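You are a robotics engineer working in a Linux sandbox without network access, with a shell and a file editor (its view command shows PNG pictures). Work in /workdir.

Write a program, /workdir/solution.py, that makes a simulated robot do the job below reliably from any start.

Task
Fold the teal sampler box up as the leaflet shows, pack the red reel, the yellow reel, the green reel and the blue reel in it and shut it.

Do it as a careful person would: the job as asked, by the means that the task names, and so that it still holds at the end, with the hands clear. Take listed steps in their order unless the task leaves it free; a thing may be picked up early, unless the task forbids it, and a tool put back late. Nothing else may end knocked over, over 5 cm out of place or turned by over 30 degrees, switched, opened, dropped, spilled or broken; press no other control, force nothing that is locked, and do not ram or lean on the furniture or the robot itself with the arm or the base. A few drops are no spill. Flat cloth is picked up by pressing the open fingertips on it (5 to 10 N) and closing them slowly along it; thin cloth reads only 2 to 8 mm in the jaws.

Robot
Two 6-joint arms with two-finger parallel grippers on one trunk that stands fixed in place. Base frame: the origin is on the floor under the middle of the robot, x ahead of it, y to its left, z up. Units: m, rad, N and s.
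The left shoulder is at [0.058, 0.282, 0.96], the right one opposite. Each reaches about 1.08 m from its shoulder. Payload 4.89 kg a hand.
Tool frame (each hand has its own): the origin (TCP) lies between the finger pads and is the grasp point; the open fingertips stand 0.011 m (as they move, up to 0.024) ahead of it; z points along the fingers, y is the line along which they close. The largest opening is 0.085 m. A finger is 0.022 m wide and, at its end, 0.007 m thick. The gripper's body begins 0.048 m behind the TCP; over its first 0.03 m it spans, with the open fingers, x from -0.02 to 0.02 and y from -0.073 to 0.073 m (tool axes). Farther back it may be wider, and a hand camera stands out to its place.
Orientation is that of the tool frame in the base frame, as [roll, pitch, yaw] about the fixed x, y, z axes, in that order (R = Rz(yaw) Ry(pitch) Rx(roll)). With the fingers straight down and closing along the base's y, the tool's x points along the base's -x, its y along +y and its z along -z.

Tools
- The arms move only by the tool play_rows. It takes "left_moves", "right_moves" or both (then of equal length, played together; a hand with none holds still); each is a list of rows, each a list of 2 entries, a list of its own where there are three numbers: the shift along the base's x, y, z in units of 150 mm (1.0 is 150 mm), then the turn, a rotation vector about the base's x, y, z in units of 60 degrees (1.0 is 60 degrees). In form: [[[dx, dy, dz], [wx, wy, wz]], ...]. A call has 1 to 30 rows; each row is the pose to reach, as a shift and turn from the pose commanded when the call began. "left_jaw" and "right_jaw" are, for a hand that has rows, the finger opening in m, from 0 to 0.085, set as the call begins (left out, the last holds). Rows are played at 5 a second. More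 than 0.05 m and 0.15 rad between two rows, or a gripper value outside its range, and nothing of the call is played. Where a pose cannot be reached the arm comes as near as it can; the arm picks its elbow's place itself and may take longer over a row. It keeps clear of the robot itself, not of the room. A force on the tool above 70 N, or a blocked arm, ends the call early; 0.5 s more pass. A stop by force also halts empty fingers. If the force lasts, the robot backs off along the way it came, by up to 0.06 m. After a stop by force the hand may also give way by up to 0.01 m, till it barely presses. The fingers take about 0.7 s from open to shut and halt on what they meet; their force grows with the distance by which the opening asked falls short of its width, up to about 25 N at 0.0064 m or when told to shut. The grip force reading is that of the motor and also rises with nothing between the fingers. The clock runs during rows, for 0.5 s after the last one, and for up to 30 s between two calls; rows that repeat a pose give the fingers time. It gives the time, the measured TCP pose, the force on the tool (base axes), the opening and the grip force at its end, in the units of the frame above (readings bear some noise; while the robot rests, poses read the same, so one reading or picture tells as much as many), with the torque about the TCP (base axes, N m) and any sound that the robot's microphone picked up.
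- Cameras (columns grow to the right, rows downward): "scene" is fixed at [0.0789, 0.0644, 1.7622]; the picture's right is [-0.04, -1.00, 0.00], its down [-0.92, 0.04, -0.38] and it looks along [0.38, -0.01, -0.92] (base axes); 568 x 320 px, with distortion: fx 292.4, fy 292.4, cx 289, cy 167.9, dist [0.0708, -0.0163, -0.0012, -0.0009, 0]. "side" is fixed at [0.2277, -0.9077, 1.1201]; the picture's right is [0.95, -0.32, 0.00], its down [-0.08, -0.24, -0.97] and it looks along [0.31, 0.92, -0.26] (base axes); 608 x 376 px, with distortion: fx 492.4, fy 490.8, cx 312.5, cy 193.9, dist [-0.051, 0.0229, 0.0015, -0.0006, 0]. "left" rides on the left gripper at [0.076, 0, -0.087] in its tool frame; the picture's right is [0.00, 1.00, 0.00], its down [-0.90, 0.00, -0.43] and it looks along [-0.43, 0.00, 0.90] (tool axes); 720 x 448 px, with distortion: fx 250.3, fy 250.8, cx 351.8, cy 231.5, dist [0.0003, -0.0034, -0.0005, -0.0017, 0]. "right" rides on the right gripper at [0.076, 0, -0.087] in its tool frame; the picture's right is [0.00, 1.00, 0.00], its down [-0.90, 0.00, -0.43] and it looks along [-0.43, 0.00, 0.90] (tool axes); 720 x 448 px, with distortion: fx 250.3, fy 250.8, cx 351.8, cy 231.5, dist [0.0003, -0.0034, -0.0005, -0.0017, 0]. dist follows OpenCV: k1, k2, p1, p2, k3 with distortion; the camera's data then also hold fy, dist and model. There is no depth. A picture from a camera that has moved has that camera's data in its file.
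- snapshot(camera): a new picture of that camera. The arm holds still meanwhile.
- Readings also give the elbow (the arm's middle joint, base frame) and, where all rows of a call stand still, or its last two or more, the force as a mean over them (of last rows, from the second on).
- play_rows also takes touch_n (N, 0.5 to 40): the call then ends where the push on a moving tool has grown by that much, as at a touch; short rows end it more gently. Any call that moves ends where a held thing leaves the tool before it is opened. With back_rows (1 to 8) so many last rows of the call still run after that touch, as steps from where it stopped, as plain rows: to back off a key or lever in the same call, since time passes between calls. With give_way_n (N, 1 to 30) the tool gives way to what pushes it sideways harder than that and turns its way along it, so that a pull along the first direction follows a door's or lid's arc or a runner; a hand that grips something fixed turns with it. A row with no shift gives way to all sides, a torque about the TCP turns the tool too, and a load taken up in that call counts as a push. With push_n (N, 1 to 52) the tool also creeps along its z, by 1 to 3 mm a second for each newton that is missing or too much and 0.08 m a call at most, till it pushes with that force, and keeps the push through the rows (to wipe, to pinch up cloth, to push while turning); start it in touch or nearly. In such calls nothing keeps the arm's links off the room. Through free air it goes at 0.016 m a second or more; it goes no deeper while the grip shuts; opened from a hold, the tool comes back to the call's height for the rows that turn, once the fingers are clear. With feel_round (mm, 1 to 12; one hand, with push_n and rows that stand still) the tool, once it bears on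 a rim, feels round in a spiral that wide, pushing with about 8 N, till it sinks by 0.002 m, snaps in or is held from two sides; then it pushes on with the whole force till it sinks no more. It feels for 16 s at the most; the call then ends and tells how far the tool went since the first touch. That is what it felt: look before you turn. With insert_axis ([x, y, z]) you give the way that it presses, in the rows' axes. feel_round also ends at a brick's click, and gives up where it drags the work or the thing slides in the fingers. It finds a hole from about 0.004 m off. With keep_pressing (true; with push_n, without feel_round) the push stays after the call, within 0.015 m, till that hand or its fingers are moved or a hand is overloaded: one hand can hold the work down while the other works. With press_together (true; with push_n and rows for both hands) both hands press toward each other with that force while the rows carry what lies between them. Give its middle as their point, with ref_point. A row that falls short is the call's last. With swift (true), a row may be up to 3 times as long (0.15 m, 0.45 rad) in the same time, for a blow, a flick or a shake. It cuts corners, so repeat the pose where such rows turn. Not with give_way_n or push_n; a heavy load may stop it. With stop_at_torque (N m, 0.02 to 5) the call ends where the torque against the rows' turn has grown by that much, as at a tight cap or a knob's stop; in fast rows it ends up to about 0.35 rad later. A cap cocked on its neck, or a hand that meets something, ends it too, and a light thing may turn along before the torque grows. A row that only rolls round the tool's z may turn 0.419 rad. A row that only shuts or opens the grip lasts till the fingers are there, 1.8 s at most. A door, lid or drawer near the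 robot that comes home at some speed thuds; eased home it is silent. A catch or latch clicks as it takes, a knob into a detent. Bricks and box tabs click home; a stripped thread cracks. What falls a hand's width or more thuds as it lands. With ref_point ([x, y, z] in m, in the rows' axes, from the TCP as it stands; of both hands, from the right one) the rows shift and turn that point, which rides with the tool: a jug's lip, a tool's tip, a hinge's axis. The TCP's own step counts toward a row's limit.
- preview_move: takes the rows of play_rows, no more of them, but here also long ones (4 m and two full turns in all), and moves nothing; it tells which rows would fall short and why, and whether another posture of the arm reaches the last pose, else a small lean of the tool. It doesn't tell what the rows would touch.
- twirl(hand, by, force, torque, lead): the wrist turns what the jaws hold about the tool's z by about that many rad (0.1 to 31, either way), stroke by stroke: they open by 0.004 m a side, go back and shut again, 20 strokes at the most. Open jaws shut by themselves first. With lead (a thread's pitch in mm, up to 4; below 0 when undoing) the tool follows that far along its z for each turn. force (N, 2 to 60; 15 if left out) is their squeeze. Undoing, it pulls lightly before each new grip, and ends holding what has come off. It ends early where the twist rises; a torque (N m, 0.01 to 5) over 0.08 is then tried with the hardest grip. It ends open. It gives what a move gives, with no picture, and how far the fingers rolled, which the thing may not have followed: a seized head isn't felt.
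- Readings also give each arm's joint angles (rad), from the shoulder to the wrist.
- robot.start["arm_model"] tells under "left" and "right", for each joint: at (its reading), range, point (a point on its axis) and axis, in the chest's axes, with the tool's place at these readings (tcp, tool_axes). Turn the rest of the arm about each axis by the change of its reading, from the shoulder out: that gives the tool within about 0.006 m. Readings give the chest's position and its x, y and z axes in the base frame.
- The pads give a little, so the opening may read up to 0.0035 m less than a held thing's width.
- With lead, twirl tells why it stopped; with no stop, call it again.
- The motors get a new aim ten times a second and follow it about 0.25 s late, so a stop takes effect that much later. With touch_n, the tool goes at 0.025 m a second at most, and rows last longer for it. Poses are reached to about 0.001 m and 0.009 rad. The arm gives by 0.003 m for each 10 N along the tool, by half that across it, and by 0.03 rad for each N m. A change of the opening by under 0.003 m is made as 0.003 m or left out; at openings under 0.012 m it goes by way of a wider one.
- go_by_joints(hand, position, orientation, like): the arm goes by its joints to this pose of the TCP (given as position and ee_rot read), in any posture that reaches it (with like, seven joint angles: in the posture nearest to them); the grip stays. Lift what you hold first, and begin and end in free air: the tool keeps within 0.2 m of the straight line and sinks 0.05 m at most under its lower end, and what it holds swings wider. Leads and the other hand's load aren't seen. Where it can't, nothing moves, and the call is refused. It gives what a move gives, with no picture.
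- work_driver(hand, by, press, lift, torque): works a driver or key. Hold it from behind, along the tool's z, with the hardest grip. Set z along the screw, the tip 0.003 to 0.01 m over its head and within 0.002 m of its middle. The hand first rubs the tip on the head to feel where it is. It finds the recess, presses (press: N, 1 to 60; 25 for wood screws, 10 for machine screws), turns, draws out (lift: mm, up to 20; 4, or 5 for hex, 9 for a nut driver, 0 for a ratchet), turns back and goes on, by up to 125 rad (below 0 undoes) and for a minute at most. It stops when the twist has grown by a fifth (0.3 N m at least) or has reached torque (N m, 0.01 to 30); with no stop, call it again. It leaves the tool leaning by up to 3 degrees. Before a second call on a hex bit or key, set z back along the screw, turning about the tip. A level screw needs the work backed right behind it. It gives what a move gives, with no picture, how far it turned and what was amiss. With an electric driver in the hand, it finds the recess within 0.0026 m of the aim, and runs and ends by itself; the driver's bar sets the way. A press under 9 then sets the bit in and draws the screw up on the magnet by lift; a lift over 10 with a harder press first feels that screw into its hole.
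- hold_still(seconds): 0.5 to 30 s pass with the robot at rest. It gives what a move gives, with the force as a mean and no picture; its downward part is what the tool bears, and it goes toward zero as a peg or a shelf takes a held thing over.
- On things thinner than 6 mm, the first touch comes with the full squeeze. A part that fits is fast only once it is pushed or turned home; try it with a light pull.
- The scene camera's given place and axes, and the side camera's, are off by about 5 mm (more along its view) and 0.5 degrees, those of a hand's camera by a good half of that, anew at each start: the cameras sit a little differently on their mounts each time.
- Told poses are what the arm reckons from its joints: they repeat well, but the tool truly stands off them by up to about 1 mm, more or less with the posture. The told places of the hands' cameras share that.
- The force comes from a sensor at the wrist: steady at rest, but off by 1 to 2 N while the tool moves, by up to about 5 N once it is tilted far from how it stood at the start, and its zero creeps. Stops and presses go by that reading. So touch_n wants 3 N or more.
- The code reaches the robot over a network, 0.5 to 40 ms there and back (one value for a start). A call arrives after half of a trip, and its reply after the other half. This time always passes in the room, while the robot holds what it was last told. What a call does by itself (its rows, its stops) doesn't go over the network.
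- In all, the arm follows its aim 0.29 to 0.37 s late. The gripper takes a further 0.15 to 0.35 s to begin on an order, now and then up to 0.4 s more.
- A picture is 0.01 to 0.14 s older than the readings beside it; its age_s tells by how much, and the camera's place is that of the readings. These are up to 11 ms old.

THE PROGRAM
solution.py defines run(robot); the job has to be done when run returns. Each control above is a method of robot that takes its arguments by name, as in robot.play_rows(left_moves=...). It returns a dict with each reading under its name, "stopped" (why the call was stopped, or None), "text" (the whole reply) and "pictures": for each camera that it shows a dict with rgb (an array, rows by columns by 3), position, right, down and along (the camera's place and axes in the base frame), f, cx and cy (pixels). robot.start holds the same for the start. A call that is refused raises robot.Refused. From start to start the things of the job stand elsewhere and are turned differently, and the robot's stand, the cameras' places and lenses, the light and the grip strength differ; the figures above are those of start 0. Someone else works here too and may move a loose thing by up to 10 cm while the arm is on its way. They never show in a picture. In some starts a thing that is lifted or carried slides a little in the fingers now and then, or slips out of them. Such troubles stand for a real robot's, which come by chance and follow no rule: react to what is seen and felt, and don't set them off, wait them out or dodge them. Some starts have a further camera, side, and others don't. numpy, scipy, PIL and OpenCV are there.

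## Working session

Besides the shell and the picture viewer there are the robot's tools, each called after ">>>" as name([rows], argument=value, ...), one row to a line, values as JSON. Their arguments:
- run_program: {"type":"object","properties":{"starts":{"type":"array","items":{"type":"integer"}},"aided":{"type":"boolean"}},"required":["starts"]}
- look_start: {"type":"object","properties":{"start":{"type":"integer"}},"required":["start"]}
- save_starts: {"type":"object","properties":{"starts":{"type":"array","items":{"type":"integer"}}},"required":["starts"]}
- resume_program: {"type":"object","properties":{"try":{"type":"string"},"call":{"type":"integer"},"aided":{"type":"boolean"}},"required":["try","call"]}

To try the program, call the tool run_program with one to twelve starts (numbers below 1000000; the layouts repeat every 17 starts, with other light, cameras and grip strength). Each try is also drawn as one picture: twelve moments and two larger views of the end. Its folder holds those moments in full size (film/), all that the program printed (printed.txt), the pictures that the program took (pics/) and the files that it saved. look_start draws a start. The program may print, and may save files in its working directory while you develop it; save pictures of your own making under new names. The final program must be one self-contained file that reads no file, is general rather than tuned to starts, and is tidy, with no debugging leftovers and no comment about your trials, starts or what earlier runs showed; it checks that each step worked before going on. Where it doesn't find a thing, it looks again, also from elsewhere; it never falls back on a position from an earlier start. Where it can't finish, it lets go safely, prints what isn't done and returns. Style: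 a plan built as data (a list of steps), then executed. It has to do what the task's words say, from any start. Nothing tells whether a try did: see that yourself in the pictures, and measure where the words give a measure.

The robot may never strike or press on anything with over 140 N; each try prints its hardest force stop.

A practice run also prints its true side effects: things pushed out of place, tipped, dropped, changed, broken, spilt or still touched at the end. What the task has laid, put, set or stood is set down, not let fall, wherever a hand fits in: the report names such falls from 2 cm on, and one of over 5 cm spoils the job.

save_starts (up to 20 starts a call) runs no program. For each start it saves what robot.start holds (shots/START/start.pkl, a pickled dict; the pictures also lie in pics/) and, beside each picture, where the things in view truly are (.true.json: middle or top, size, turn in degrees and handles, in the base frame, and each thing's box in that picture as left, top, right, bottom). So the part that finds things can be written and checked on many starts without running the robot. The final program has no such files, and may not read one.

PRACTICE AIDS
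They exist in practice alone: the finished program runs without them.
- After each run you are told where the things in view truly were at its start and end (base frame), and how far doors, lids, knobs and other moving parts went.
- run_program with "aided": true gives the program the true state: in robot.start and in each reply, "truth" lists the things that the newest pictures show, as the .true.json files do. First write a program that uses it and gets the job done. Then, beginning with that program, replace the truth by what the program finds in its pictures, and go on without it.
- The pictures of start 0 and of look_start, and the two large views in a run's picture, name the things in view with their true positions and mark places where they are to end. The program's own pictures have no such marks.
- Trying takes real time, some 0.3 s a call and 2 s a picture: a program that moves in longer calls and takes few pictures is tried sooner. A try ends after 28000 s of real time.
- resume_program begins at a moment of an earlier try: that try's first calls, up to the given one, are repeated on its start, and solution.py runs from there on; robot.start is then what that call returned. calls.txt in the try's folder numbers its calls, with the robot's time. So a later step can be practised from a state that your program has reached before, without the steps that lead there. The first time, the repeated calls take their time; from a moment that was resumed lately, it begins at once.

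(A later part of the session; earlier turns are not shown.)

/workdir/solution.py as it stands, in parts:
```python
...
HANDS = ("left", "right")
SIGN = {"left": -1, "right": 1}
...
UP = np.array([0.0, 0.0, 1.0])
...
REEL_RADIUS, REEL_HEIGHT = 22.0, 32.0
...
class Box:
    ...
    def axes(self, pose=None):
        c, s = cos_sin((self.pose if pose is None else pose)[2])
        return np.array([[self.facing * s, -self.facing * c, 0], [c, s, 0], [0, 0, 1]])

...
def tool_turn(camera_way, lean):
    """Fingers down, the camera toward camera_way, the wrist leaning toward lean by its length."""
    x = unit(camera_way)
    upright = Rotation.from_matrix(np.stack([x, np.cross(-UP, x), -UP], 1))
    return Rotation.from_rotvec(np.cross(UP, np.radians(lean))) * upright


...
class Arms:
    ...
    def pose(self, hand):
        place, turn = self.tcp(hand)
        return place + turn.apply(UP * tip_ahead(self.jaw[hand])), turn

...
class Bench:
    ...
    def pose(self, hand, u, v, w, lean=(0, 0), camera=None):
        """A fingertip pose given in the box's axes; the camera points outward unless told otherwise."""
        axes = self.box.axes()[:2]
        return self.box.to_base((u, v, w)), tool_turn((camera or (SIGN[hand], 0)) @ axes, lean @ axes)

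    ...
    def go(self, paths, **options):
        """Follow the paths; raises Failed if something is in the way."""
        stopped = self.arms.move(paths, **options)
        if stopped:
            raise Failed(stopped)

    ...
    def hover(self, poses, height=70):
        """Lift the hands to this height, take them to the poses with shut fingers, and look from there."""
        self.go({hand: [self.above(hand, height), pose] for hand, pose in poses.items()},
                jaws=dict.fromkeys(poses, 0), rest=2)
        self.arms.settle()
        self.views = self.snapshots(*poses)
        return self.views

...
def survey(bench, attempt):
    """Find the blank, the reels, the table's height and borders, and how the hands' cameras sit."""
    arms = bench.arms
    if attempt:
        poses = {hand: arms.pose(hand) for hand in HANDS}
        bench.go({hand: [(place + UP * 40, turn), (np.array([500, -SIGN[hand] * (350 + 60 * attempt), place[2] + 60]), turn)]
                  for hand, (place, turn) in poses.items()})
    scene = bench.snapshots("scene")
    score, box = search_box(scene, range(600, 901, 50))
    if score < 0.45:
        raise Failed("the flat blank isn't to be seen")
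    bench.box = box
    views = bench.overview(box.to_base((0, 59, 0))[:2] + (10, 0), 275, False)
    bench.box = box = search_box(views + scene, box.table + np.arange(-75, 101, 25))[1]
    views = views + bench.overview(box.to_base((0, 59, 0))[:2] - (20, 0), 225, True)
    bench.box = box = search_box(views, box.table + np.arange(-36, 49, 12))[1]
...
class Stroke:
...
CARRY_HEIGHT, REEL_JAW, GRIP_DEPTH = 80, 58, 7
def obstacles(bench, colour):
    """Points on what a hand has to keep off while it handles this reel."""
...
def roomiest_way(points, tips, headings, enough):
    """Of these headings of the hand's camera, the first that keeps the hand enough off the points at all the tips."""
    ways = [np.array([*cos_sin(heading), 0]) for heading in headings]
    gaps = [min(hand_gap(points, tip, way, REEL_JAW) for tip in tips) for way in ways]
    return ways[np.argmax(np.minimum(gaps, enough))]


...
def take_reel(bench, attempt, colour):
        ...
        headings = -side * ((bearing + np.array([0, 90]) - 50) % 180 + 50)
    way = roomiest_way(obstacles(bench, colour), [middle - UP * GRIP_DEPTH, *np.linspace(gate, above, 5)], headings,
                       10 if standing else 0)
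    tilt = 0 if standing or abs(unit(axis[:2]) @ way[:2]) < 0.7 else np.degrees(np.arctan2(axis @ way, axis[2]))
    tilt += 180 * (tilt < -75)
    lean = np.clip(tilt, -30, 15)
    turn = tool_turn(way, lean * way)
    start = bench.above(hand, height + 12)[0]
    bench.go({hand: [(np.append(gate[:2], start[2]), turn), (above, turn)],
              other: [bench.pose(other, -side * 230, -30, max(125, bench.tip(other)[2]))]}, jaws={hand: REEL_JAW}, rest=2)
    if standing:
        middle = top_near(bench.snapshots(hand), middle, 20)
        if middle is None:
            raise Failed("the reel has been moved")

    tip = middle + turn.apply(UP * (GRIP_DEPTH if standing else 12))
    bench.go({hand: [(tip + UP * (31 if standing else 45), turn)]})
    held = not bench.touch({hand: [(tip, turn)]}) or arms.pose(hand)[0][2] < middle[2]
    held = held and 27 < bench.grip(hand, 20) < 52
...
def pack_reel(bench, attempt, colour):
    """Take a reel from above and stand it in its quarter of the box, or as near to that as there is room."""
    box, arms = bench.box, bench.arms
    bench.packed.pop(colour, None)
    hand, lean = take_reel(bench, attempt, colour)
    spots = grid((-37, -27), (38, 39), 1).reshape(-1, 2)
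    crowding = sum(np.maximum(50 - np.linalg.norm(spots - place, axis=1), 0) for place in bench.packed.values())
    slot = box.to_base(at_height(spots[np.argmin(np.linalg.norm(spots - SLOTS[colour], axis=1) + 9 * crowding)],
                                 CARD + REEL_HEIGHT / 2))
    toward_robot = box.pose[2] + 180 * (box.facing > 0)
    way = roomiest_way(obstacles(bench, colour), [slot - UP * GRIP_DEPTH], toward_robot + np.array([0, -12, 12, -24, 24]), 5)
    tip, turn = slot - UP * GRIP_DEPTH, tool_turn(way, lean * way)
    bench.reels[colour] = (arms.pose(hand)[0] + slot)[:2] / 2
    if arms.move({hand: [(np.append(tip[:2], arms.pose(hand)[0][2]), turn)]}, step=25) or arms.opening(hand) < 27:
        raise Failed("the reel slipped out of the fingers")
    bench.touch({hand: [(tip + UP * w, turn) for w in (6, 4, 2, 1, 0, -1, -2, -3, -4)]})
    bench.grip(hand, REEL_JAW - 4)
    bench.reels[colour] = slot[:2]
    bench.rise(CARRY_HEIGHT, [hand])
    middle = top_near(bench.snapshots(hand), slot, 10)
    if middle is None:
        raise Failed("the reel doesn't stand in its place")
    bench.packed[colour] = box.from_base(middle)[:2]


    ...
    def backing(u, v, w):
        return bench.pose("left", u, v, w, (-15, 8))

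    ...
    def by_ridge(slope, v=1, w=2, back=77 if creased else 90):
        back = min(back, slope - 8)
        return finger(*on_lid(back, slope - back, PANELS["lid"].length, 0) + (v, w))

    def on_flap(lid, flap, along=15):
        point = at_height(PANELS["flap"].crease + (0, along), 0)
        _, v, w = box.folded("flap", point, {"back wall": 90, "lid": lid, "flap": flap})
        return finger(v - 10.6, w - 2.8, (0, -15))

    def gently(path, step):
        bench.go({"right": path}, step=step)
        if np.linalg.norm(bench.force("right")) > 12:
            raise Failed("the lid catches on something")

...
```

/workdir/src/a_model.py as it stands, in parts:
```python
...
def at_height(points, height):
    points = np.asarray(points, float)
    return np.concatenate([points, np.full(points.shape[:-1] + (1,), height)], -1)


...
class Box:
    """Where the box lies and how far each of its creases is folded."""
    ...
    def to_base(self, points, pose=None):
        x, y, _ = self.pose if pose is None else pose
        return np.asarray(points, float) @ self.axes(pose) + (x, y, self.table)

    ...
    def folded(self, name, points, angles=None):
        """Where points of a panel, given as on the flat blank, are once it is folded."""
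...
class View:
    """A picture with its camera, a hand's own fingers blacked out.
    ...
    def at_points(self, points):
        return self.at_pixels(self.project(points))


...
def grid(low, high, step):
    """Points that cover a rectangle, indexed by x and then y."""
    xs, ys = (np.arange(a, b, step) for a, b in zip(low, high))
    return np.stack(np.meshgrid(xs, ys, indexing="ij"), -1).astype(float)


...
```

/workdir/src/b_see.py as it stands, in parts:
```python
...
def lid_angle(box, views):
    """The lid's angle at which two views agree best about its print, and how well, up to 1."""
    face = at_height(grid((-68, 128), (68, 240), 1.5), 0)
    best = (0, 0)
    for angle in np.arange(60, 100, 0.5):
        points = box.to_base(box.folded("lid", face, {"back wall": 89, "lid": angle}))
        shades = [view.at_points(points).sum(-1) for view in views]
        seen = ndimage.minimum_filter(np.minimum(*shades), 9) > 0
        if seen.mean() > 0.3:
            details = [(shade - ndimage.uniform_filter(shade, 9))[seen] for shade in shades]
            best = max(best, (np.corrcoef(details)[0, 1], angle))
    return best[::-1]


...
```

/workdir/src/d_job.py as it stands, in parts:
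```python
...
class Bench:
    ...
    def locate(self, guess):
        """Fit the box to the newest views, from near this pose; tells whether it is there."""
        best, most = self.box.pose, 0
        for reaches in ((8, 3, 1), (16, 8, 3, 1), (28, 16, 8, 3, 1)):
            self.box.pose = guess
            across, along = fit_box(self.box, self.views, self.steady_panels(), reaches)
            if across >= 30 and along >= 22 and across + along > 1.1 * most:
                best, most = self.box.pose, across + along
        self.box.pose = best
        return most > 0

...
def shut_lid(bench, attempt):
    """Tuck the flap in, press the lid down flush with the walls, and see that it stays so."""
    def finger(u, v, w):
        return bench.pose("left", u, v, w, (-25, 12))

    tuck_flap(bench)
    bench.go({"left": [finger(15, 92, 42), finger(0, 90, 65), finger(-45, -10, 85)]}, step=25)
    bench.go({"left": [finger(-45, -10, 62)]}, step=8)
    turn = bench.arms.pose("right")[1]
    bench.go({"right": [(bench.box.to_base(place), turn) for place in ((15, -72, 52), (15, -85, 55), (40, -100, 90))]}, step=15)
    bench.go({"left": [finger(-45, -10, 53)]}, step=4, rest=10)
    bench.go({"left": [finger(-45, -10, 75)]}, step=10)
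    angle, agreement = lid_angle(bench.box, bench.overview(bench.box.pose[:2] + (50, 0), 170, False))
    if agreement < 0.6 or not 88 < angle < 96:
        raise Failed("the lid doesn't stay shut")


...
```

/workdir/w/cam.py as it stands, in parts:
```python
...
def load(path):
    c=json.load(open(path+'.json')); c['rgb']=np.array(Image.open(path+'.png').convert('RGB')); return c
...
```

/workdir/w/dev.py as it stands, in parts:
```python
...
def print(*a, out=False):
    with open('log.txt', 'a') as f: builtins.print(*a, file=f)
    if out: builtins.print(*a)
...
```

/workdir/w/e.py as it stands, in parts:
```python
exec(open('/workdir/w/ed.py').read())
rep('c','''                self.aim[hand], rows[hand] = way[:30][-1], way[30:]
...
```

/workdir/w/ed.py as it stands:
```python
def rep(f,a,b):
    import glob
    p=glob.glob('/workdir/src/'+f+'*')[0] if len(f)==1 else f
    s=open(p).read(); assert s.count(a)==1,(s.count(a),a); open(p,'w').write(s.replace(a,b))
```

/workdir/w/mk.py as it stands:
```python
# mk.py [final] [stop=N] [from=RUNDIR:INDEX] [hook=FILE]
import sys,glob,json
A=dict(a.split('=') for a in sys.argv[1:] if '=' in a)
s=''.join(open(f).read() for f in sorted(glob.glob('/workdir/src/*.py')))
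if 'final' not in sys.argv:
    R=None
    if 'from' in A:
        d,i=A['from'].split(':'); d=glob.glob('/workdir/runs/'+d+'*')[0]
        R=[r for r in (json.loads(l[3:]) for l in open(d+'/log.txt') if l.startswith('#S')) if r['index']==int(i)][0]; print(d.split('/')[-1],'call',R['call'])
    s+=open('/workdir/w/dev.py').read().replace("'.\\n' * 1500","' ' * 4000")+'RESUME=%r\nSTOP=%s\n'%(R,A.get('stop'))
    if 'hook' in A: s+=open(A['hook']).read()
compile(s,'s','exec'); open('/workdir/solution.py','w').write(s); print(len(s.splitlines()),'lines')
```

View /workdir/runs/043_start208/film.png

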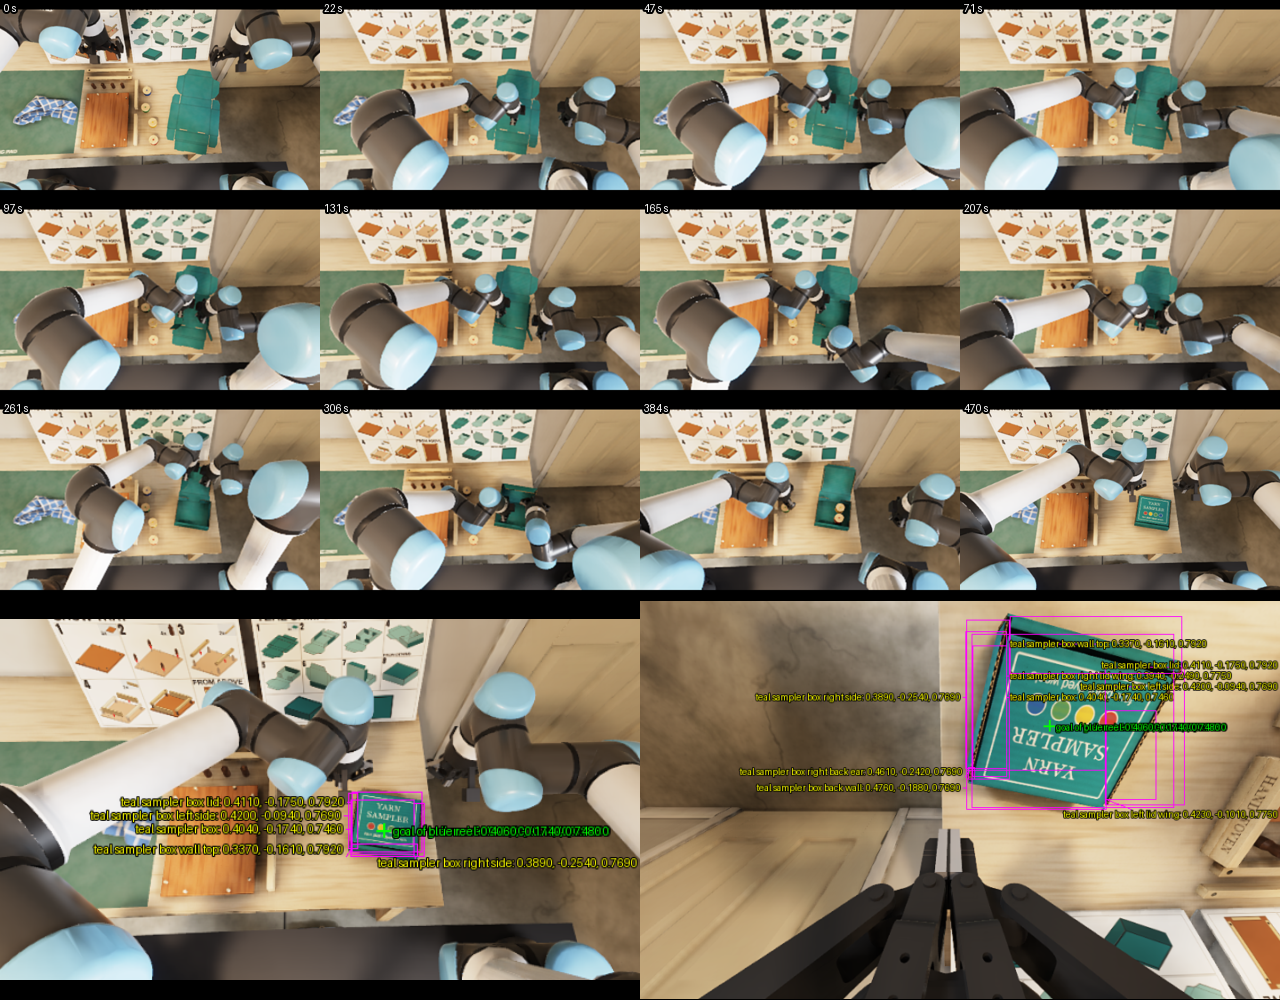

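```bash
cd /workdir && for d in runs/04[13]_start* runs/03[89]_start*; do f=$d/log.txt; [ -f $f ] || f=$d/printed.txt; echo "$(basename $d) $(awk '/^== /{k=$2} /^   fit/ && (k==10||k==11||k==16){printf "%s:%s/%s ",k,$3,$4} /^   lid/{printf "lid %s %s ",$2,$3} /^   search/ && k==0{printf "s%s ",$2}' $f)"; done
```

```text
041_start114 s0.94 s0.90 s0.90 10:39/79 11:40/38 16:37/36 lid 91.5 0.96 
041_start127 s0.93 s0.90 s0.89 10:38/79 11:34/44 16:35/37 lid 91.5 0.96 
041_start152 s0.95 s0.89 s0.89 10:57/78 11:44/37 16:67/38 lid 91.0 0.96 
041_start160 s0.95 s0.90 s0.89 10:59/78 11:52/40 16:67/39 lid 91.5 0.95 
041_start183 s0.94 s0.89 s0.91 10:39/78 11:40/39 16:41/39 lid 91.0 0.95 
041_start24 s0.95 s0.88 s0.89 
041_start34 s0.94 s0.87 s0.89 10:63/79 11:70/37 16:43/36 lid 91.0 0.95 
041_start55 s0.95 s0.88 s0.89 10:57/75 11:37/37 16:36/37 lid 91.0 0.96 
041_start72 s0.94 s0.87 s0.88 10:58/79 11:55/36 16:65/37 lid 91.0 0.94 
041_start99 s0.89 s0.85 s0.88 10:32/78 11:35/38 16:35/36 
043_start201 s0.92 s0.87 s0.87 10:37/78 11:36/37 16:42/38 lid 91.0 0.85 
043_start204 s0.95 s0.87 s0.88 10:70/77 11:61/36 16:63/35 lid 91.0 0.83 
043_start208 s0.94 s0.88 s0.89 10:72/79 11:70/37 16:71/37 lid 91.5 0.93 
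043_start211 s0.95 s0.88 s0.90 10:65/78 11:55/38 16:51/38 lid 91.0 0.98 
043_start212 s0.93 s0.88 s0.87 10:37/78 11:40/39 16:58/39 lid 91.0 0.97 
043_start215 s0.95 s0.90 s0.89 10:38/79 11:38/35 16:36/36 lid 91.0 0.97 
043_start216 s0.94 s0.88 s0.90 10:72/78 11:69/38 16:69/39 lid 91.5 0.92 
043_start222 s0.93 s0.92 s0.90 10:40/78 11:38/36 16:38/37 lid 90.5 0.90 
043_start24 s0.95 s0.88 s0.90 10:37/79 11:36/38 16:36/37 lid 90.5 0.67 
043_start240 s0.92 s0.87 s0.88 10:67/74 11:70/37 16:66/35 lid 91.0 0.93 
043_start258 s0.96 s0.87 s0.87 10:71/79 11:68/36 16:65/35 lid 91.5 0.91 
043_start55 s0.95 s0.88 s0.89 10:38/78 11:53/37 16:39/37 lid 91.0 0.94 
038_start1 s0.94 s0.89 s0.88 10:61/78 11:57/37 16:57/37 lid 90.0 0.90 
038_start10 s0.92 s0.87 s0.88 10:72/79 11:70/36 16:68/37 lid 91.5 0.93 
038_start11 s0.93 s0.88 s0.88 
038_start12 s0.94 s0.88 s0.88 10:67/79 11:70/38 16:61/38 lid 91.0 0.96 
038_start13 s0.94 s0.89 s0.90 10:74/78 11:70/37 16:70/37 lid 92.0 0.96 
038_start15 s0.85 s0.87 s0.85 10:38/77 11:67/37 16:65/37 lid 92.0 0.95 
038_start2 s0.86 s0.86 s0.90 10:74/69 11:53/39 16:67/38 lid 90.5 0.99 
038_start3 s0.95 s0.89 s0.89 10:56/78 11:38/40 16:41/38 lid 90.5 0.93 
038_start4 s0.94 s0.89 s0.89 
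038_start5 s0.90 s0.88 s0.89 10:62/79 11:63/38 16:51/36 lid 91.0 0.95 
038_start6 s0.94 s0.88 s0.89 
038_start8 s0.94 s0.87 s0.90 
039_start11 s0.93 s0.88 s0.88 10:56/79 11:57/38 16:68/37 lid 91.0 0.98 
039_start16 s0.95 s0.88 s0.89 10:37/80 11:46/38 16:35/37 lid 90.5 0.78 
039_start4 s0.94 s0.89 s0.89 10:36/78 11:37/35 16:37/36 lid 98.5 0.60 lid 99.5 0.37 lid 98.5 0.32 
039_start6 s0.94 s0.88 s0.89 10:39/78 11:36/38 16:36/36 lid 90.5 0.96 
039_start7 s0.94 s0.88 s0.90 10:38/78 11:47/37 16:43/37 lid 90.5 0.94 
039_start8 s0.94 s0.87 s0.90 10:73/79 11:69/40 16:66/39 lid 91.0 0.91 
039_start9 s0.91 s0.88 s0.87 10:71/78 11:70/37 16:71/37 lid 91.5 0.93 
```

```bash
cd /workdir && ls runs/043_start24/pics | tail -6; ls w | tr '\n' ' '; cat runs/043_start24/pics/$(ls runs/043_start24/pics | tail -1 | sed 's/\..*//').json | head -c 600
```

```text
223_right.json
223_right.png
244_left.json
244_left.png
245_right.json
245_right.png
a.png b.png c.png cam.py cols.pkl dev.py e.py e1.py e10.py e11.py e12.py e13.py e14.py e2.py e20.py e3.py e4.py e5.py e6.py e7.py e8.py e9.py ed.py fits.pkl fits.py h1.py h2.py h3.py h4.py l2.sh lay.py lib0.py lib1.py lib2.py log.sh m1.png m2.png mk.py mont.py rect.py show.py sum.sh t1.py t10.py t2.py t3.py t4.py t5.py t6.py t7.py t8.py t9.py util.py {"position": [0.4967, -0.2816, 1.0263], "right": [-0.0006, 1.0, -0.0004], "down": [0.9022, 0.0006, 0.4314], "along": [0.4314, -0.0001, -0.9022], "f": 250.3, "cx": 351.8, "cy": 231.5, "fy": 250.8, "dist": [0.0003, -0.0034, -0.0005, -0.0017, 0], "model": "radial", "age_s": 0.125}
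```

```bash
cd /workdir && cat > w/t11.py <<'E'
import glob, json, os, sys
exec(open('src/a_model.py').read()); exec(open('src/b_see.py').read())
from PIL import Image
def lid2(box, views, blur, wide):
    face = at_height(grid((-68, 128), (68, 240), 1.5), 0)
    res=[]
    for angle in np.arange(60, 100, 0.5):
        points = box.to_base(box.folded("lid", face, {"back wall": 89, "lid": angle}))
        shades = [view.at_points(points).sum(-1) for view in views]
        seen = ndimage.minimum_filter(np.minimum(*shades), wide) > 0
        if seen.mean() > 0.3:
            details = [(ndimage.uniform_filter(shade, blur) - ndimage.uniform_filter(shade, wide))[seen] for shade in shades]
            res.append((np.corrcoef(details)[0, 1], angle))
    b=max(res); inr=max(c for c,a in res if 88<a<96)
    return '%.1f %.2f (%.2f)'%(b[1],b[0],inr)
for d in sorted(glob.glob('runs/04[13]_start*')+glob.glob('runs/039_start*')):
    f=d+'/log.txt' if os.path.exists(d+'/log.txt') else d+'/printed.txt'
    if '   lid' not in open(f).read(): continue
    S=[json.loads(l[3:]) for l in open(f) if l.startswith('#S')][-1]
    box=Box(*S['pose'],S['table']); mounts={h:np.array(m) for h,m in S['mounts'].items()}
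    V=[]
    for p in sorted(glob.glob(d+'/pics/*.png'))[-2:]:
        pic=json.load(open(p[:-4]+'.json')); pic['rgb']=np.array(Image.open(p).convert('RGB'))
        V.append(View(p[:-4].split('_')[-1],pic,mounts))
    print(d, lid2(box,V,1,9),'|',lid2(box,V,3,11),'|',lid2(box,V,3,15))
E
python3 w/t11.py
```

```text
runs/039_start11 91.0 0.98 (0.98) | 91.0 0.99 (0.99) | 91.0 0.99 (0.99)
runs/039_start16 90.5 0.78 (0.78) | 90.5 0.88 (0.88) | 90.5 0.88 (0.88)
runs/039_start4 94.5 0.02 (0.02) | 95.0 0.04 (0.04) | 93.5 0.02 (0.02)
runs/039_start6 90.5 0.96 (0.96) | 90.5 0.98 (0.98) | 90.5 0.98 (0.98)
runs/039_start7 91.0 0.94 (0.94) | 91.0 0.98 (0.98) | 91.0 0.98 (0.98)
runs/039_start8 91.0 0.91 (0.91) | 91.0 0.96 (0.96) | 91.0 0.97 (0.97)
runs/039_start9 91.5 0.93 (0.93) | 91.0 0.98 (0.98) | 91.0 0.98 (0.98)
runs/041_start114 91.5 0.96 (0.96) | 91.5 0.99 (0.99) | 91.5 0.99 (0.99)
runs/041_start127 91.5 0.96 (0.96) | 91.5 0.99 (0.99) | 91.5 0.99 (0.99)
runs/041_start152 91.0 0.96 (0.96) | 91.0 0.99 (0.99) | 91.0 0.99 (0.99)
runs/041_start160 91.5 0.95 (0.95) | 91.0 0.98 (0.98) | 91.0 0.98 (0.98)
runs/041_start183 91.0 0.95 (0.95) | 91.0 0.98 (0.98) | 91.0 0.98 (0.98)
runs/041_start34 91.0 0.95 (0.95) | 91.0 0.98 (0.98) | 91.0 0.98 (0.98)
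runs/041_start55 91.0 0.96 (0.96) | 91.0 0.99 (0.99) | 91.0 0.99 (0.99)
runs/041_start72 91.0 0.94 (0.94) | 91.0 0.98 (0.98) | 91.0 0.98 (0.98)
runs/043_start201 91.0 0.85 (0.85) | 91.0 0.93 (0.93) | 91.0 0.95 (0.95)
runs/043_start204 91.0 0.83 (0.83) | 91.0 0.93 (0.93) | 91.0 0.94 (0.94)
runs/043_start208 91.5 0.93 (0.93) | 91.5 0.98 (0.98) | 91.5 0.98 (0.98)
runs/043_start211 91.0 0.98 (0.98) | 91.0 0.99 (0.99) | 91.0 0.99 (0.99)
runs/043_start212 91.0 0.97 (0.97) | 91.0 0.99 (0.99) | 91.0 0.99 (0.99)
runs/043_start215 91.0 0.97 (0.97) | 91.0 0.99 (0.99) | 91.0 0.99 (0.99)
runs/043_start216 91.5 0.92 (0.92) | 91.5 0.98 (0.98) | 91.5 0.98 (0.98)
runs/043_start222 90.5 0.90 (0.90) | 90.5 0.96 (0.96) | 90.5 0.97 (0.97)
runs/043_start24 90.5 0.67 (0.67) | 91.0 0.79 (0.79) | 91.0 0.80 (0.80)
runs/043_start240 91.0 0.93 (0.93) | 91.0 0.98 (0.98) | 91.0 0.98 (0.98)
runs/043_start258 91.5 0.91 (0.91) | 91.5 0.97 (0.97) | 91.5 0.97 (0.97)
runs/043_start55 91.0 0.94 (0.94) | 91.0 0.98 (0.98) | 91.0 0.98 (0.98)
```

```bash
cd /workdir && python3 - <<'E'
exec(open('/workdir/w/ed.py').read())
rep('b', '''        seen = ndimage.minimum_filter(np.minimum(*shades), 9) > 0
        if seen.mean() > 0.3:
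            details = [(shade - ndimage.uniform_filter(shade, 9))[seen] for shade in shades]
''', '''        seen = ndimage.minimum_filter(np.minimum(*shades), 13) > 0
        if seen.mean() > 0.3:
            details = [(ndimage.uniform_filter(shade, 3) - ndimage.uniform_filter(shade, 13))[seen] for shade in shades]
''')
rep('d', 'if across >= 30 and along >= 22 and across + along > 1.1 * most:', 'if min(across, along) >= 22 and across + along > 1.1 * most:')
rep('d', 'agreement < 0.6', 'agreement < 0.55')
E
awk 'length>120{print FILENAME":"FNR": "$0}' src/*.py; python3 -m pyflakes --version 2>&1 | head -1
```

```text
src/b_see.py:30:         parts.append(box.folded(name, np.stack([middle, middle + UP, middle + out, middle + np.cross(out, UP)]), angles))
src/b_see.py:209:     points = middles[:, None] + (REEL_RADIUS - 1.5) * outward + np.repeat(np.arange(-12, 13, 6), 15)[:, None] * axes[:, None]
src/d_job.py:72:         return self.hover({hand: (np.array([middle[0], middle[1] - side * (85 if outward else 115), self.box.table + w]),
src/d_job.py:122:         reels = [REEL_RADIUS + gap - np.linalg.norm(points - reel, axis=-1) for reel in [*self.reels.values(), *self.tops]]
src/d_job.py:138:         bench.go({hand: [(place + UP * 40, turn), (np.array([500, -SIGN[hand] * (350 + 60 * attempt), place[2] + 60]), turn)]
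src/d_job.py:369:         rising = [(-166, 3), (-162, 14), (-156, 27), (-147, 39), (-136, 50), (-119, 63), (-96, 76), (-68, 83), (-48, 77)]
src/d_job.py:539:               other: [bench.pose(other, -side * 230, -30, max(125, bench.tip(other)[2]))]}, jaws={hand: REEL_JAW}, rest=2)
src/d_job.py:567:     way = roomiest_way(obstacles(bench, colour), [slot - UP * GRIP_DEPTH], toward_robot + np.array([0, -12, 12, -24, 24]), 5)
src/d_job.py:640:     bench.go({"left": [backing(15, 92, 37), backing(15, 82, 37)], "right": [by_ridge(152), by_ridge(152, back=90)]}, step=6)
src/d_job.py:642:     gently([by_ridge(156, back=90), on_flap(66, rest, 0), *(on_flap(66.5, flap) for flap in np.linspace(rest, 103, 4))], 5)
src/d_job.py:658:     bench.go({"right": [(bench.box.to_base(place), turn) for place in ((15, -72, 52), (15, -85, 55), (40, -100, 90))]}, step=15)
python3.13: No module named pyflakes
```

```bash
cd /workdir && python3 - <<'E'
exec(open('/workdir/w/ed.py').read())
rep('b', '''        parts.append(box.folded(name, np.stack([middle, middle + UP, middle + out, middle + np.cross(out, UP)]), angles))
''', '''        marks = np.stack([middle, middle + UP, middle + out, middle + np.cross(out, UP)])
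        parts.append(box.folded(name, marks, angles))
''')
rep('b', '''    points = middles[:, None] + (REEL_RADIUS - 1.5) * outward + np.repeat(np.arange(-12, 13, 6), 15)[:, None] * axes[:, None]
''', '''    lengthwise = np.repeat(np.arange(-12, 13, 6), 15)[:, None] * axes[:, None]
    points = middles[:, None] + (REEL_RADIUS - 1.5) * outward + lengthwise
''')
rep('d', '''        return self.hover({hand: (np.array([middle[0], middle[1] - side * (85 if outward else 115), self.box.table + w]),
''', '''        apart = 85 if outward else 115
        return self.hover({hand: (at_height(middle - (0, side * apart), self.box.table + w),
''')
rep('d', '''        reels = [REEL_RADIUS + gap - np.linalg.norm(points - reel, axis=-1) for reel in [*self.reels.values(), *self.tops]]
''', '''        reels = [REEL_RADIUS + gap - np.linalg.norm(points - reel, axis=-1)
                 for reel in [*self.reels.values(), *self.tops]]
''')
rep('d', '''    arms = bench.arms
    if attempt:
        poses = {hand: arms.pose(hand) for hand in HANDS}
        bench.go({hand: [(place + UP * 40, turn), (np.array([500, -SIGN[hand] * (350 + 60 * attempt), place[2] + 60]), turn)]
                  for hand, (place, turn) in poses.items()})
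''', '''    def out_of_view(hand):
        place, turn = bench.arms.pose(hand)
        return [(place + UP * 40, turn), (at_height((500, -SIGN[hand] * (350 + 60 * attempt)), place[2] + 60), turn)]

    if attempt:
        bench.go({hand: out_of_view(hand) for hand in HANDS})
''')
rep('d', '''        rising = [(-166, 3), (-162, 14), (-156, 27), (-147, 39), (-136, 50), (-119, 63), (-96, 76), (-68, 83), (-48, 77)]
''', '''        rising = [(-166, 3), (-162, 14), (-156, 27), (-147, 39), (-136, 50),
                  (-119, 63), (-96, 76), (-68, 83), (-48, 77)]
''')
rep('d', '''    bench.go({hand: [(np.append(gate[:2], start[2]), turn), (above, turn)],
              other: [bench.pose(other, -side * 230, -30, max(125, bench.tip(other)[2]))]}, jaws={hand: REEL_JAW}, rest=2)
''', '''    aside = bench.pose(other, -side * 230, -30, max(125, bench.tip(other)[2]))
    bench.go({hand: [(at_height(gate[:2], start[2]), turn), (above, turn)], other: [aside]},
             jaws={hand: REEL_JAW}, rest=2)
''')
rep('d', '''    toward_robot = box.pose[2] + 180 * (box.facing > 0)
    way = roomiest_way(obstacles(bench, colour), [slot - UP * GRIP_DEPTH], toward_robot + np.array([0, -12, 12, -24, 24]), 5)
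    tip, turn = slot - UP * GRIP_DEPTH, tool_turn(way, lean * way)
''', '''    tip, toward_robot = slot - UP * GRIP_DEPTH, box.pose[2] + 180 * (box.facing > 0)
    way = roomiest_way(obstacles(bench, colour), [tip], toward_robot + np.array([0, -12, 12, -24, 24]), 5)
    turn = tool_turn(way, lean * way)
''')
rep('d', '''    bench.go({"left": [backing(15, 92, 37), backing(15, 82, 37)], "right": [by_ridge(152), by_ridge(152, back=90)]}, step=6)
''', '''    bench.go({"left": [backing(15, 92, 37), backing(15, 82, 37)],
              "right": [by_ridge(152), by_ridge(152, back=90)]}, step=6)
''')
rep('d', '''    gently([by_ridge(156, back=90), on_flap(66, rest, 0), *(on_flap(66.5, flap) for flap in np.linspace(rest, 103, 4))], 5)
''', '''    bending = [on_flap(66.5, flap) for flap in np.linspace(rest, 103, 4)]
    gently([by_ridge(156, back=90), on_flap(66, rest, 0), *bending], 5)
''')
rep('d', '''    bench.go({"right": [(bench.box.to_base(place), turn) for place in ((15, -72, 52), (15, -85, 55), (40, -100, 90))]}, step=15)
''', '''    way_out = bench.box.to_base([(15, -72, 52), (15, -85, 55), (40, -100, 90)])
    bench.go({"right": [(place, turn) for place in way_out]}, step=15)
''')
E
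awk 'length>120{print FILENAME":"FNR": "$0}' src/*.py; python3 w/mk.py final; cat > w/lint.py <<'E'
import ast,re
s=open('/workdir/solution.py').read(); t=ast.parse(s)
for f in ast.walk(t):
    if isinstance(f,ast.FunctionDef):
        st={n.id for n in ast.walk(f) if isinstance(n,ast.Name) and isinstance(n.ctx,ast.Store)}|{a.arg for a in f.args.args}
        ld={n.id for n in ast.walk(f) if isinstance(n,ast.Name) and isinstance(n.ctx,ast.Load)}
        u=st-ld-{'_','self'}
        if u: print(f.name,u)
        if len(re.findall(r'\b'+f.name+r'\b',s))<2: print('unused',f.name)
for n in t.body:
    if isinstance(n,ast.Assign):
        for x in ast.walk(n.targets[0]):
            if isinstance(x,ast.Name) and len(re.findall(r'\b'+x.id+r'\b',s))<2: print('unused',x.id)
E
python3 w/lint.py; grep -n "overview(" solution.py
```

```text
1296 lines
make_room {'attempt'}
raise_back {'attempt'}
shut_lid {'attempt'}
unused run
635:    def overview(self, middle, w, outward):
667:            self.overview(self.box.to_base((0, 30, 0))[:2] + others.pop(0), 215, True)
713:    views = bench.overview(box.to_base((0, 59, 0))[:2] + (10, 0), 275, False)
715:    views = views + bench.overview(box.to_base((0, 59, 0))[:2] - (20, 0), 225, True)
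1065:        views = bench.overview(place - (30, 0), 160, True) + bench.overview(place + (40, 0), 160, False)
1234:    angle, agreement = lid_angle(bench.box, bench.overview(bench.box.pose[:2] + (50, 0), 170, False))
```

```bash
cd /workdir && cp solution.py bak/final_044.py
```

```text
(no output)
```

>>> run_program(starts=[1000,1001,1002,1003,1004,1005,1006,1007,1008,1009,1010,1011])

```text
start 1000: the program ran to its end; ended at 502 s after 261 calls; force stops 0; side effects: none; picture: runs/044_start1000/film.png
truly, at the start (base frame, m): teal sampler box middle [0.426, -0.18, 0.746], turned -106.0 degrees; red reel middle [0.295, 0.013, 0.761], turned -83.0 degrees; teal sampler box inside top [0.427, -0.181, 0.748], turned -106.0 degrees; yellow reel middle [0.382, 0.003, 0.761], turned 134.0 degrees; green reel middle [0.614, -0.004, 0.761], turned -55.0 degrees; blue reel middle [0.461, 0.001, 0.761], turned -80.0 degrees; corner post middle [0.57, 0.185, 0.768], turned -90.0 degrees; corner post middle [0.57, 0.135, 0.768], turned -90.0 degrees; corner post middle [0.57, 0.235, 0.768], turned -90.0 degrees; side rail middle [0.62, 0.21, 0.753], turned -90.0 degrees; corner post middle [0.57, 0.285, 0.768], turned -90.0 degrees; end board middle [0.515, 0.06, 0.765], turned 0.0 degrees; side rail middle [0.668, 0.21, 0.753], turned -90.0 degrees; teal sampler box right lid wing middle [0.579, -0.321, 0.746], turned to 0.0 degrees (shut 90.0, open 0.0); light switch rocker middle [0.886, -0.3, 1.143], turned to 7.0 degrees (shut -7.0, open 7.0); teal sampler box right back ear middle [0.488, -0.306, 0.746], turned to 0.0 degrees (shut 90.0, open 0.0)
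truly, at the end (base frame, m): teal sampler box middle [0.406, -0.192, 0.746], turned -104.0 degrees; red reel middle [0.376, -0.22, 0.764], turned -52.0 degrees; teal sampler box inside top [0.408, -0.192, 0.748], turned -104.0 degrees; yellow reel middle [0.43, -0.232, 0.764], turned 165.0 degrees; green reel middle [0.393, -0.153, 0.764], turned 22.0 degrees; blue reel middle [0.446, -0.166, 0.764], turned -73.0 degrees; teal sampler box left lid wing middle [0.429, -0.119, 0.775], turned to 93.0 degrees (shut 90.0, open 0.0); teal sampler box right back ear middle [0.46, -0.263, 0.769], turned to 89.5 degrees (shut 90.0, open 0.0); teal sampler box left side middle [0.426, -0.112, 0.769], turned to 89.1 degrees (shut 90.0, open 0.0); teal sampler box right lid wing middle [0.393, -0.266, 0.775], turned to 93.7 degrees (shut 90.0, open 0.0); teal sampler box right side middle [0.387, -0.271, 0.769], turned to 89.1 degrees (shut 90.0, open 0.0); teal sampler box left back ear middle [0.486, -0.153, 0.769], turned to 89.5 degrees (shut 90.0, open 0.0); teal sampler box lid middle [0.413, -0.193, 0.792], turned to 92.6 degrees (shut 90.0, open 0.0); teal sampler box back wall middle [0.477, -0.209, 0.769], turned to 87.2 degrees (shut 90.0, open 0.0); teal sampler box left front ear middle [0.353, -0.124, 0.769], turned to 89.6 degrees (shut 90.0, open 0.0); teal sampler box wall top middle [0.34, -0.175, 0.792], turned to 80.5 degrees (shut 90.0, open 0.0)
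truly, parts that move: teal sampler box right lid wing turns from 90 (shut) to 0 (open) degrees: 0 at the start, 0 to 170 on the way, 93.7 at the end; light switch rocker turns from -7 (shut) to 7 (open) degrees: 7 at the start, 7 to 7 on the way, 7 at the end; teal sampler box right back ear turns from 90 (shut) to 0 (open) degrees: 0 at the start, -58.4 to 167.8 on the way, 89.5 at the end; teal sampler box left side turns from 90 (shut) to 0 (open) degrees: 0 at the start, 0 to 150 on the way, 89.1 at the end; teal sampler box left back ear turns from 90 (shut) to 0 (open) degrees: 0 at the start, -42.1 to 167.6 on the way, 89.5 at the end; teal sampler box back wall turns from 90 (shut) to 0 (open) degrees: -0 at the start, -0.5 to 90.6 on the way, 87.2 at the end; teal sampler box right side turns from 90 (shut) to 0 (open) degrees: 0 at the start, 0 to 154.5 on the way, 89.1 at the end; teal sampler box lid turns from 90 (shut) to 0 (open) degrees: 0 at the start, -4.4 to 92.6 on the way, 92.6 at the end
pack the green reel: the reel has been moved
pack the green reel: the reel isn't in the fingers
pack the green reel: the reel isn't in the fingers
The box is folded, packed and shut.

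start 1001: the program ran to its end; ended at 441 s after 214 calls; force stops 0; side effects: none; picture: runs/044_start1001/film.png
truly, at the start (base frame, m): teal sampler box middle [0.543, -0.143, 0.746], turned -120.0 degrees; red reel middle [0.357, 0.037, 0.761], turned -32.0 degrees; teal sampler box inside top [0.544, -0.144, 0.748], turned -120.0 degrees; yellow reel middle [0.434, 0.049, 0.761], turned -90.0 degrees; green reel middle [0.549, 0.054, 0.761], turned 4.0 degrees; blue reel middle [0.696, -0.028, 0.761], turned -66.0 degrees; corner post middle [0.67, 0.185, 0.768], turned -90.0 degrees; corner post middle [0.67, 0.235, 0.768], turned -90.0 degrees; end board middle [0.615, 0.11, 0.765], turned 0.0 degrees; corner post middle [0.67, 0.285, 0.768], turned -90.0 degrees; side rail middle [0.72, 0.26, 0.753], turned -90.0 degrees; side rail middle [0.768, 0.26, 0.753], turned -90.0 degrees; corner post middle [0.67, 0.335, 0.768], turned -90.0 degrees; show tray middle [0.491, 0.26, 0.757], turned -90.0 degrees; teal sampler box right side middle [0.491, -0.234, 0.746], turned to 0.0 degrees (shut 90.0, open 0.0); end board middle [0.43, 0.11, 0.765], turned 0.0 degrees
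truly, at the end (base frame, m): teal sampler box middle [0.533, -0.142, 0.746], turned -118.0 degrees; red reel middle [0.497, -0.159, 0.764], turned -16.0 degrees; teal sampler box inside top [0.535, -0.143, 0.748], turned -118.0 degrees; yellow reel middle [0.546, -0.186, 0.764], turned -73.0 degrees; green reel middle [0.528, -0.1, 0.764], turned 45.0 degrees; blue reel middle [0.578, -0.128, 0.764], turned -25.0 degrees; teal sampler box left lid wing middle [0.573, -0.077, 0.775], turned to 93.7 degrees (shut 90.0, open 0.0); teal sampler box right back ear middle [0.567, -0.224, 0.769], turned to 89.5 degrees (shut 90.0, open 0.0); teal sampler box left side middle [0.572, -0.07, 0.769], turned to 89.1 degrees (shut 90.0, open 0.0); teal sampler box back wall middle [0.597, -0.176, 0.769], turned to 87.2 degrees (shut 90.0, open 0.0); teal sampler box lid middle [0.539, -0.145, 0.791], turned to 92.8 degrees (shut 90.0, open 0.0); teal sampler box right lid wing middle [0.501, -0.211, 0.775], turned to 94.3 degrees (shut 90.0, open 0.0); teal sampler box left front ear middle [0.498, -0.063, 0.769], turned to 89.6 degrees (shut 90.0, open 0.0); teal sampler box right side middle [0.494, -0.214, 0.769], turned to 89.1 degrees (shut 90.0, open 0.0); teal sampler box left back ear middle [0.62, -0.125, 0.769], turned to 89.5 degrees (shut 90.0, open 0.0); teal sampler box wall top middle [0.473, -0.109, 0.792], turned to 83.0 degrees (shut 90.0, open 0.0)
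truly, parts that move: teal sampler box right side turns from 90 (shut) to 0 (open) degrees: 0 at the start, 0 to 153.9 on the way, 89.1 at the end; teal sampler box right lid wing turns from 90 (shut) to 0 (open) degrees: 0 at the start, -0.2 to 169.7 on the way, 94.3 at the end; teal sampler box left side turns from 90 (shut) to 0 (open) degrees: 0 at the start, 0 to 148 on the way, 89.1 at the end; teal sampler box left back ear turns from 90 (shut) to 0 (open) degrees: 0 at the start, -33.5 to 165.8 on the way, 89.5 at the end; teal sampler box right back ear turns from 90 (shut) to 0 (open) degrees: 0 at the start, -56.3 to 167.7 on the way, 89.5 at the end; teal sampler box lid turns from 90 (shut) to 0 (open) degrees: -0 at the start, -0.1 to 92.8 on the way, 92.8 at the end; teal sampler box back wall turns from 90 (shut) to 0 (open) degrees: -0 at the start, -0.8 to 90.5 on the way, 87.2 at the end; teal sampler box left front ear turns from 90 (shut) to 0 (open) degrees: -0 at the start, -33.5 to 156.5 on the way, 89.6 at the end
The box is folded, packed and shut.

start 1002: the program ran to its end; ended at 442 s after 222 calls; force stops 0; side effects: none; picture: runs/044_start1002/film.png
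truly, at the start (base frame, m): teal sampler box middle [0.47, -0.077, 0.746], turned -83.0 degrees; red reel middle [0.376, 0.097, 0.761], turned 93.0 degrees; teal sampler box inside top [0.472, -0.077, 0.748], turned -83.0 degrees; yellow reel middle [0.305, 0.037, 0.761], turned 20.0 degrees; green reel middle [0.516, 0.104, 0.761], turned -107.0 degrees; blue reel middle [0.603, 0.106, 0.761], turned 3.0 degrees; corner post middle [0.62, 0.335, 0.768], turned -90.0 degrees; corner post middle [0.62, 0.285, 0.768], turned -90.0 degrees; side rail middle [0.67, 0.31, 0.753], turned -90.0 degrees; corner post middle [0.62, 0.385, 0.768], turned -90.0 degrees; side rail middle [0.718, 0.31, 0.753], turned -90.0 degrees; corner post middle [0.62, 0.235, 0.768], turned -90.0 degrees; show tray leaflet middle [0.854, 0.425, 0.884], turned -90.0 degrees; light switch rocker middle [0.936, -0.2, 1.143], turned to 7.0 degrees (shut -7.0, open 7.0); end board middle [0.565, 0.16, 0.765], turned 0.0 degrees; show tray middle [0.441, 0.31, 0.757], turned -90.0 degrees
truly, at the end (base frame, m): teal sampler box middle [0.427, -0.095, 0.746], turned -81.0 degrees; red reel middle [0.408, -0.131, 0.764], turned 144.0 degrees; teal sampler box inside top [0.429, -0.094, 0.748], turned -81.0 degrees; yellow reel middle [0.465, -0.122, 0.764], turned 73.0 degrees; green reel middle [0.398, -0.065, 0.764], turned -77.0 degrees; blue reel middle [0.454, -0.057, 0.764], turned 81.0 degrees; teal sampler box right lid wing middle [0.444, -0.169, 0.775], turned to 94.1 degrees (shut 90.0, open 0.0); teal sampler box right side middle [0.44, -0.176, 0.769], turned to 89.1 degrees (shut 90.0, open 0.0); teal sampler box left back ear middle [0.486, -0.028, 0.769], turned to 89.3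 degrees (shut 90.0, open 0.0); teal sampler box left lid wing middle [0.42, -0.019, 0.775], turned to 93.6 degrees (shut 90.0, open 0.0); teal sampler box right back ear middle [0.504, -0.14, 0.769], turned to 89.3 degrees (shut 90.0, open 0.0); teal sampler box left side middle [0.414, -0.014, 0.769], turned to 89.1 degrees (shut 90.0, open 0.0); teal sampler box lid middle [0.434, -0.094, 0.792], turned to 92.3 degrees (shut 90.0, open 0.0); teal sampler box back wall middle [0.499, -0.083, 0.769], turned to 87.2 degrees (shut 90.0, open 0.0); teal sampler box right front ear middle [0.368, -0.158, 0.769], turned to 89.6 degrees (shut 90.0, open 0.0); teal sampler box wall top middle [0.36, -0.106, 0.792], turned to 88.1 degrees (shut 90.0, open 0.0)
truly, parts that move: light switch rocker turns from -7 (shut) to 7 (open) degrees: 7 at the start, 7 to 7 on the way, 7 at the end; teal sampler box left back ear turns from 90 (shut) to 0 (open) degrees: 0 at the start, -50.5 to 168.4 on the way, 89.3 at the end; teal sampler box right back ear turns from 90 (shut) to 0 (open) degrees: 0 at the start, -54.9 to 166.7 on the way, 89.3 at the end; teal sampler box right side turns from 90 (shut) to 0 (open) degrees: 0 at the start, 0 to 153.5 on the way, 89.1 at the end; teal sampler box left side turns from 90 (shut) to 0 (open) degrees: 0 at the start, 0 to 152.2 on the way, 89.1 at the end; teal sampler box back wall turns from 90 (shut) to 0 (open) degrees: -0 at the start, -0.7 to 90.6 on the way, 87.2 at the end; teal sampler box left lid wing turns from 90 (shut) to 0 (open) degrees: 0 at the start, 0 to 168.5 on the way, 93.6 at the end; teal sampler box right lid wing turns from 90 (shut) to 0 (open) degrees: 0 at the start, 0 to 170 on the way, 94.1 at the end
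The box is folded, packed and shut.

start 1003: the program ran to its end; ended at 449 s after 220 calls; force stops 0; side effects: none; picture: runs/044_start1003/film.png
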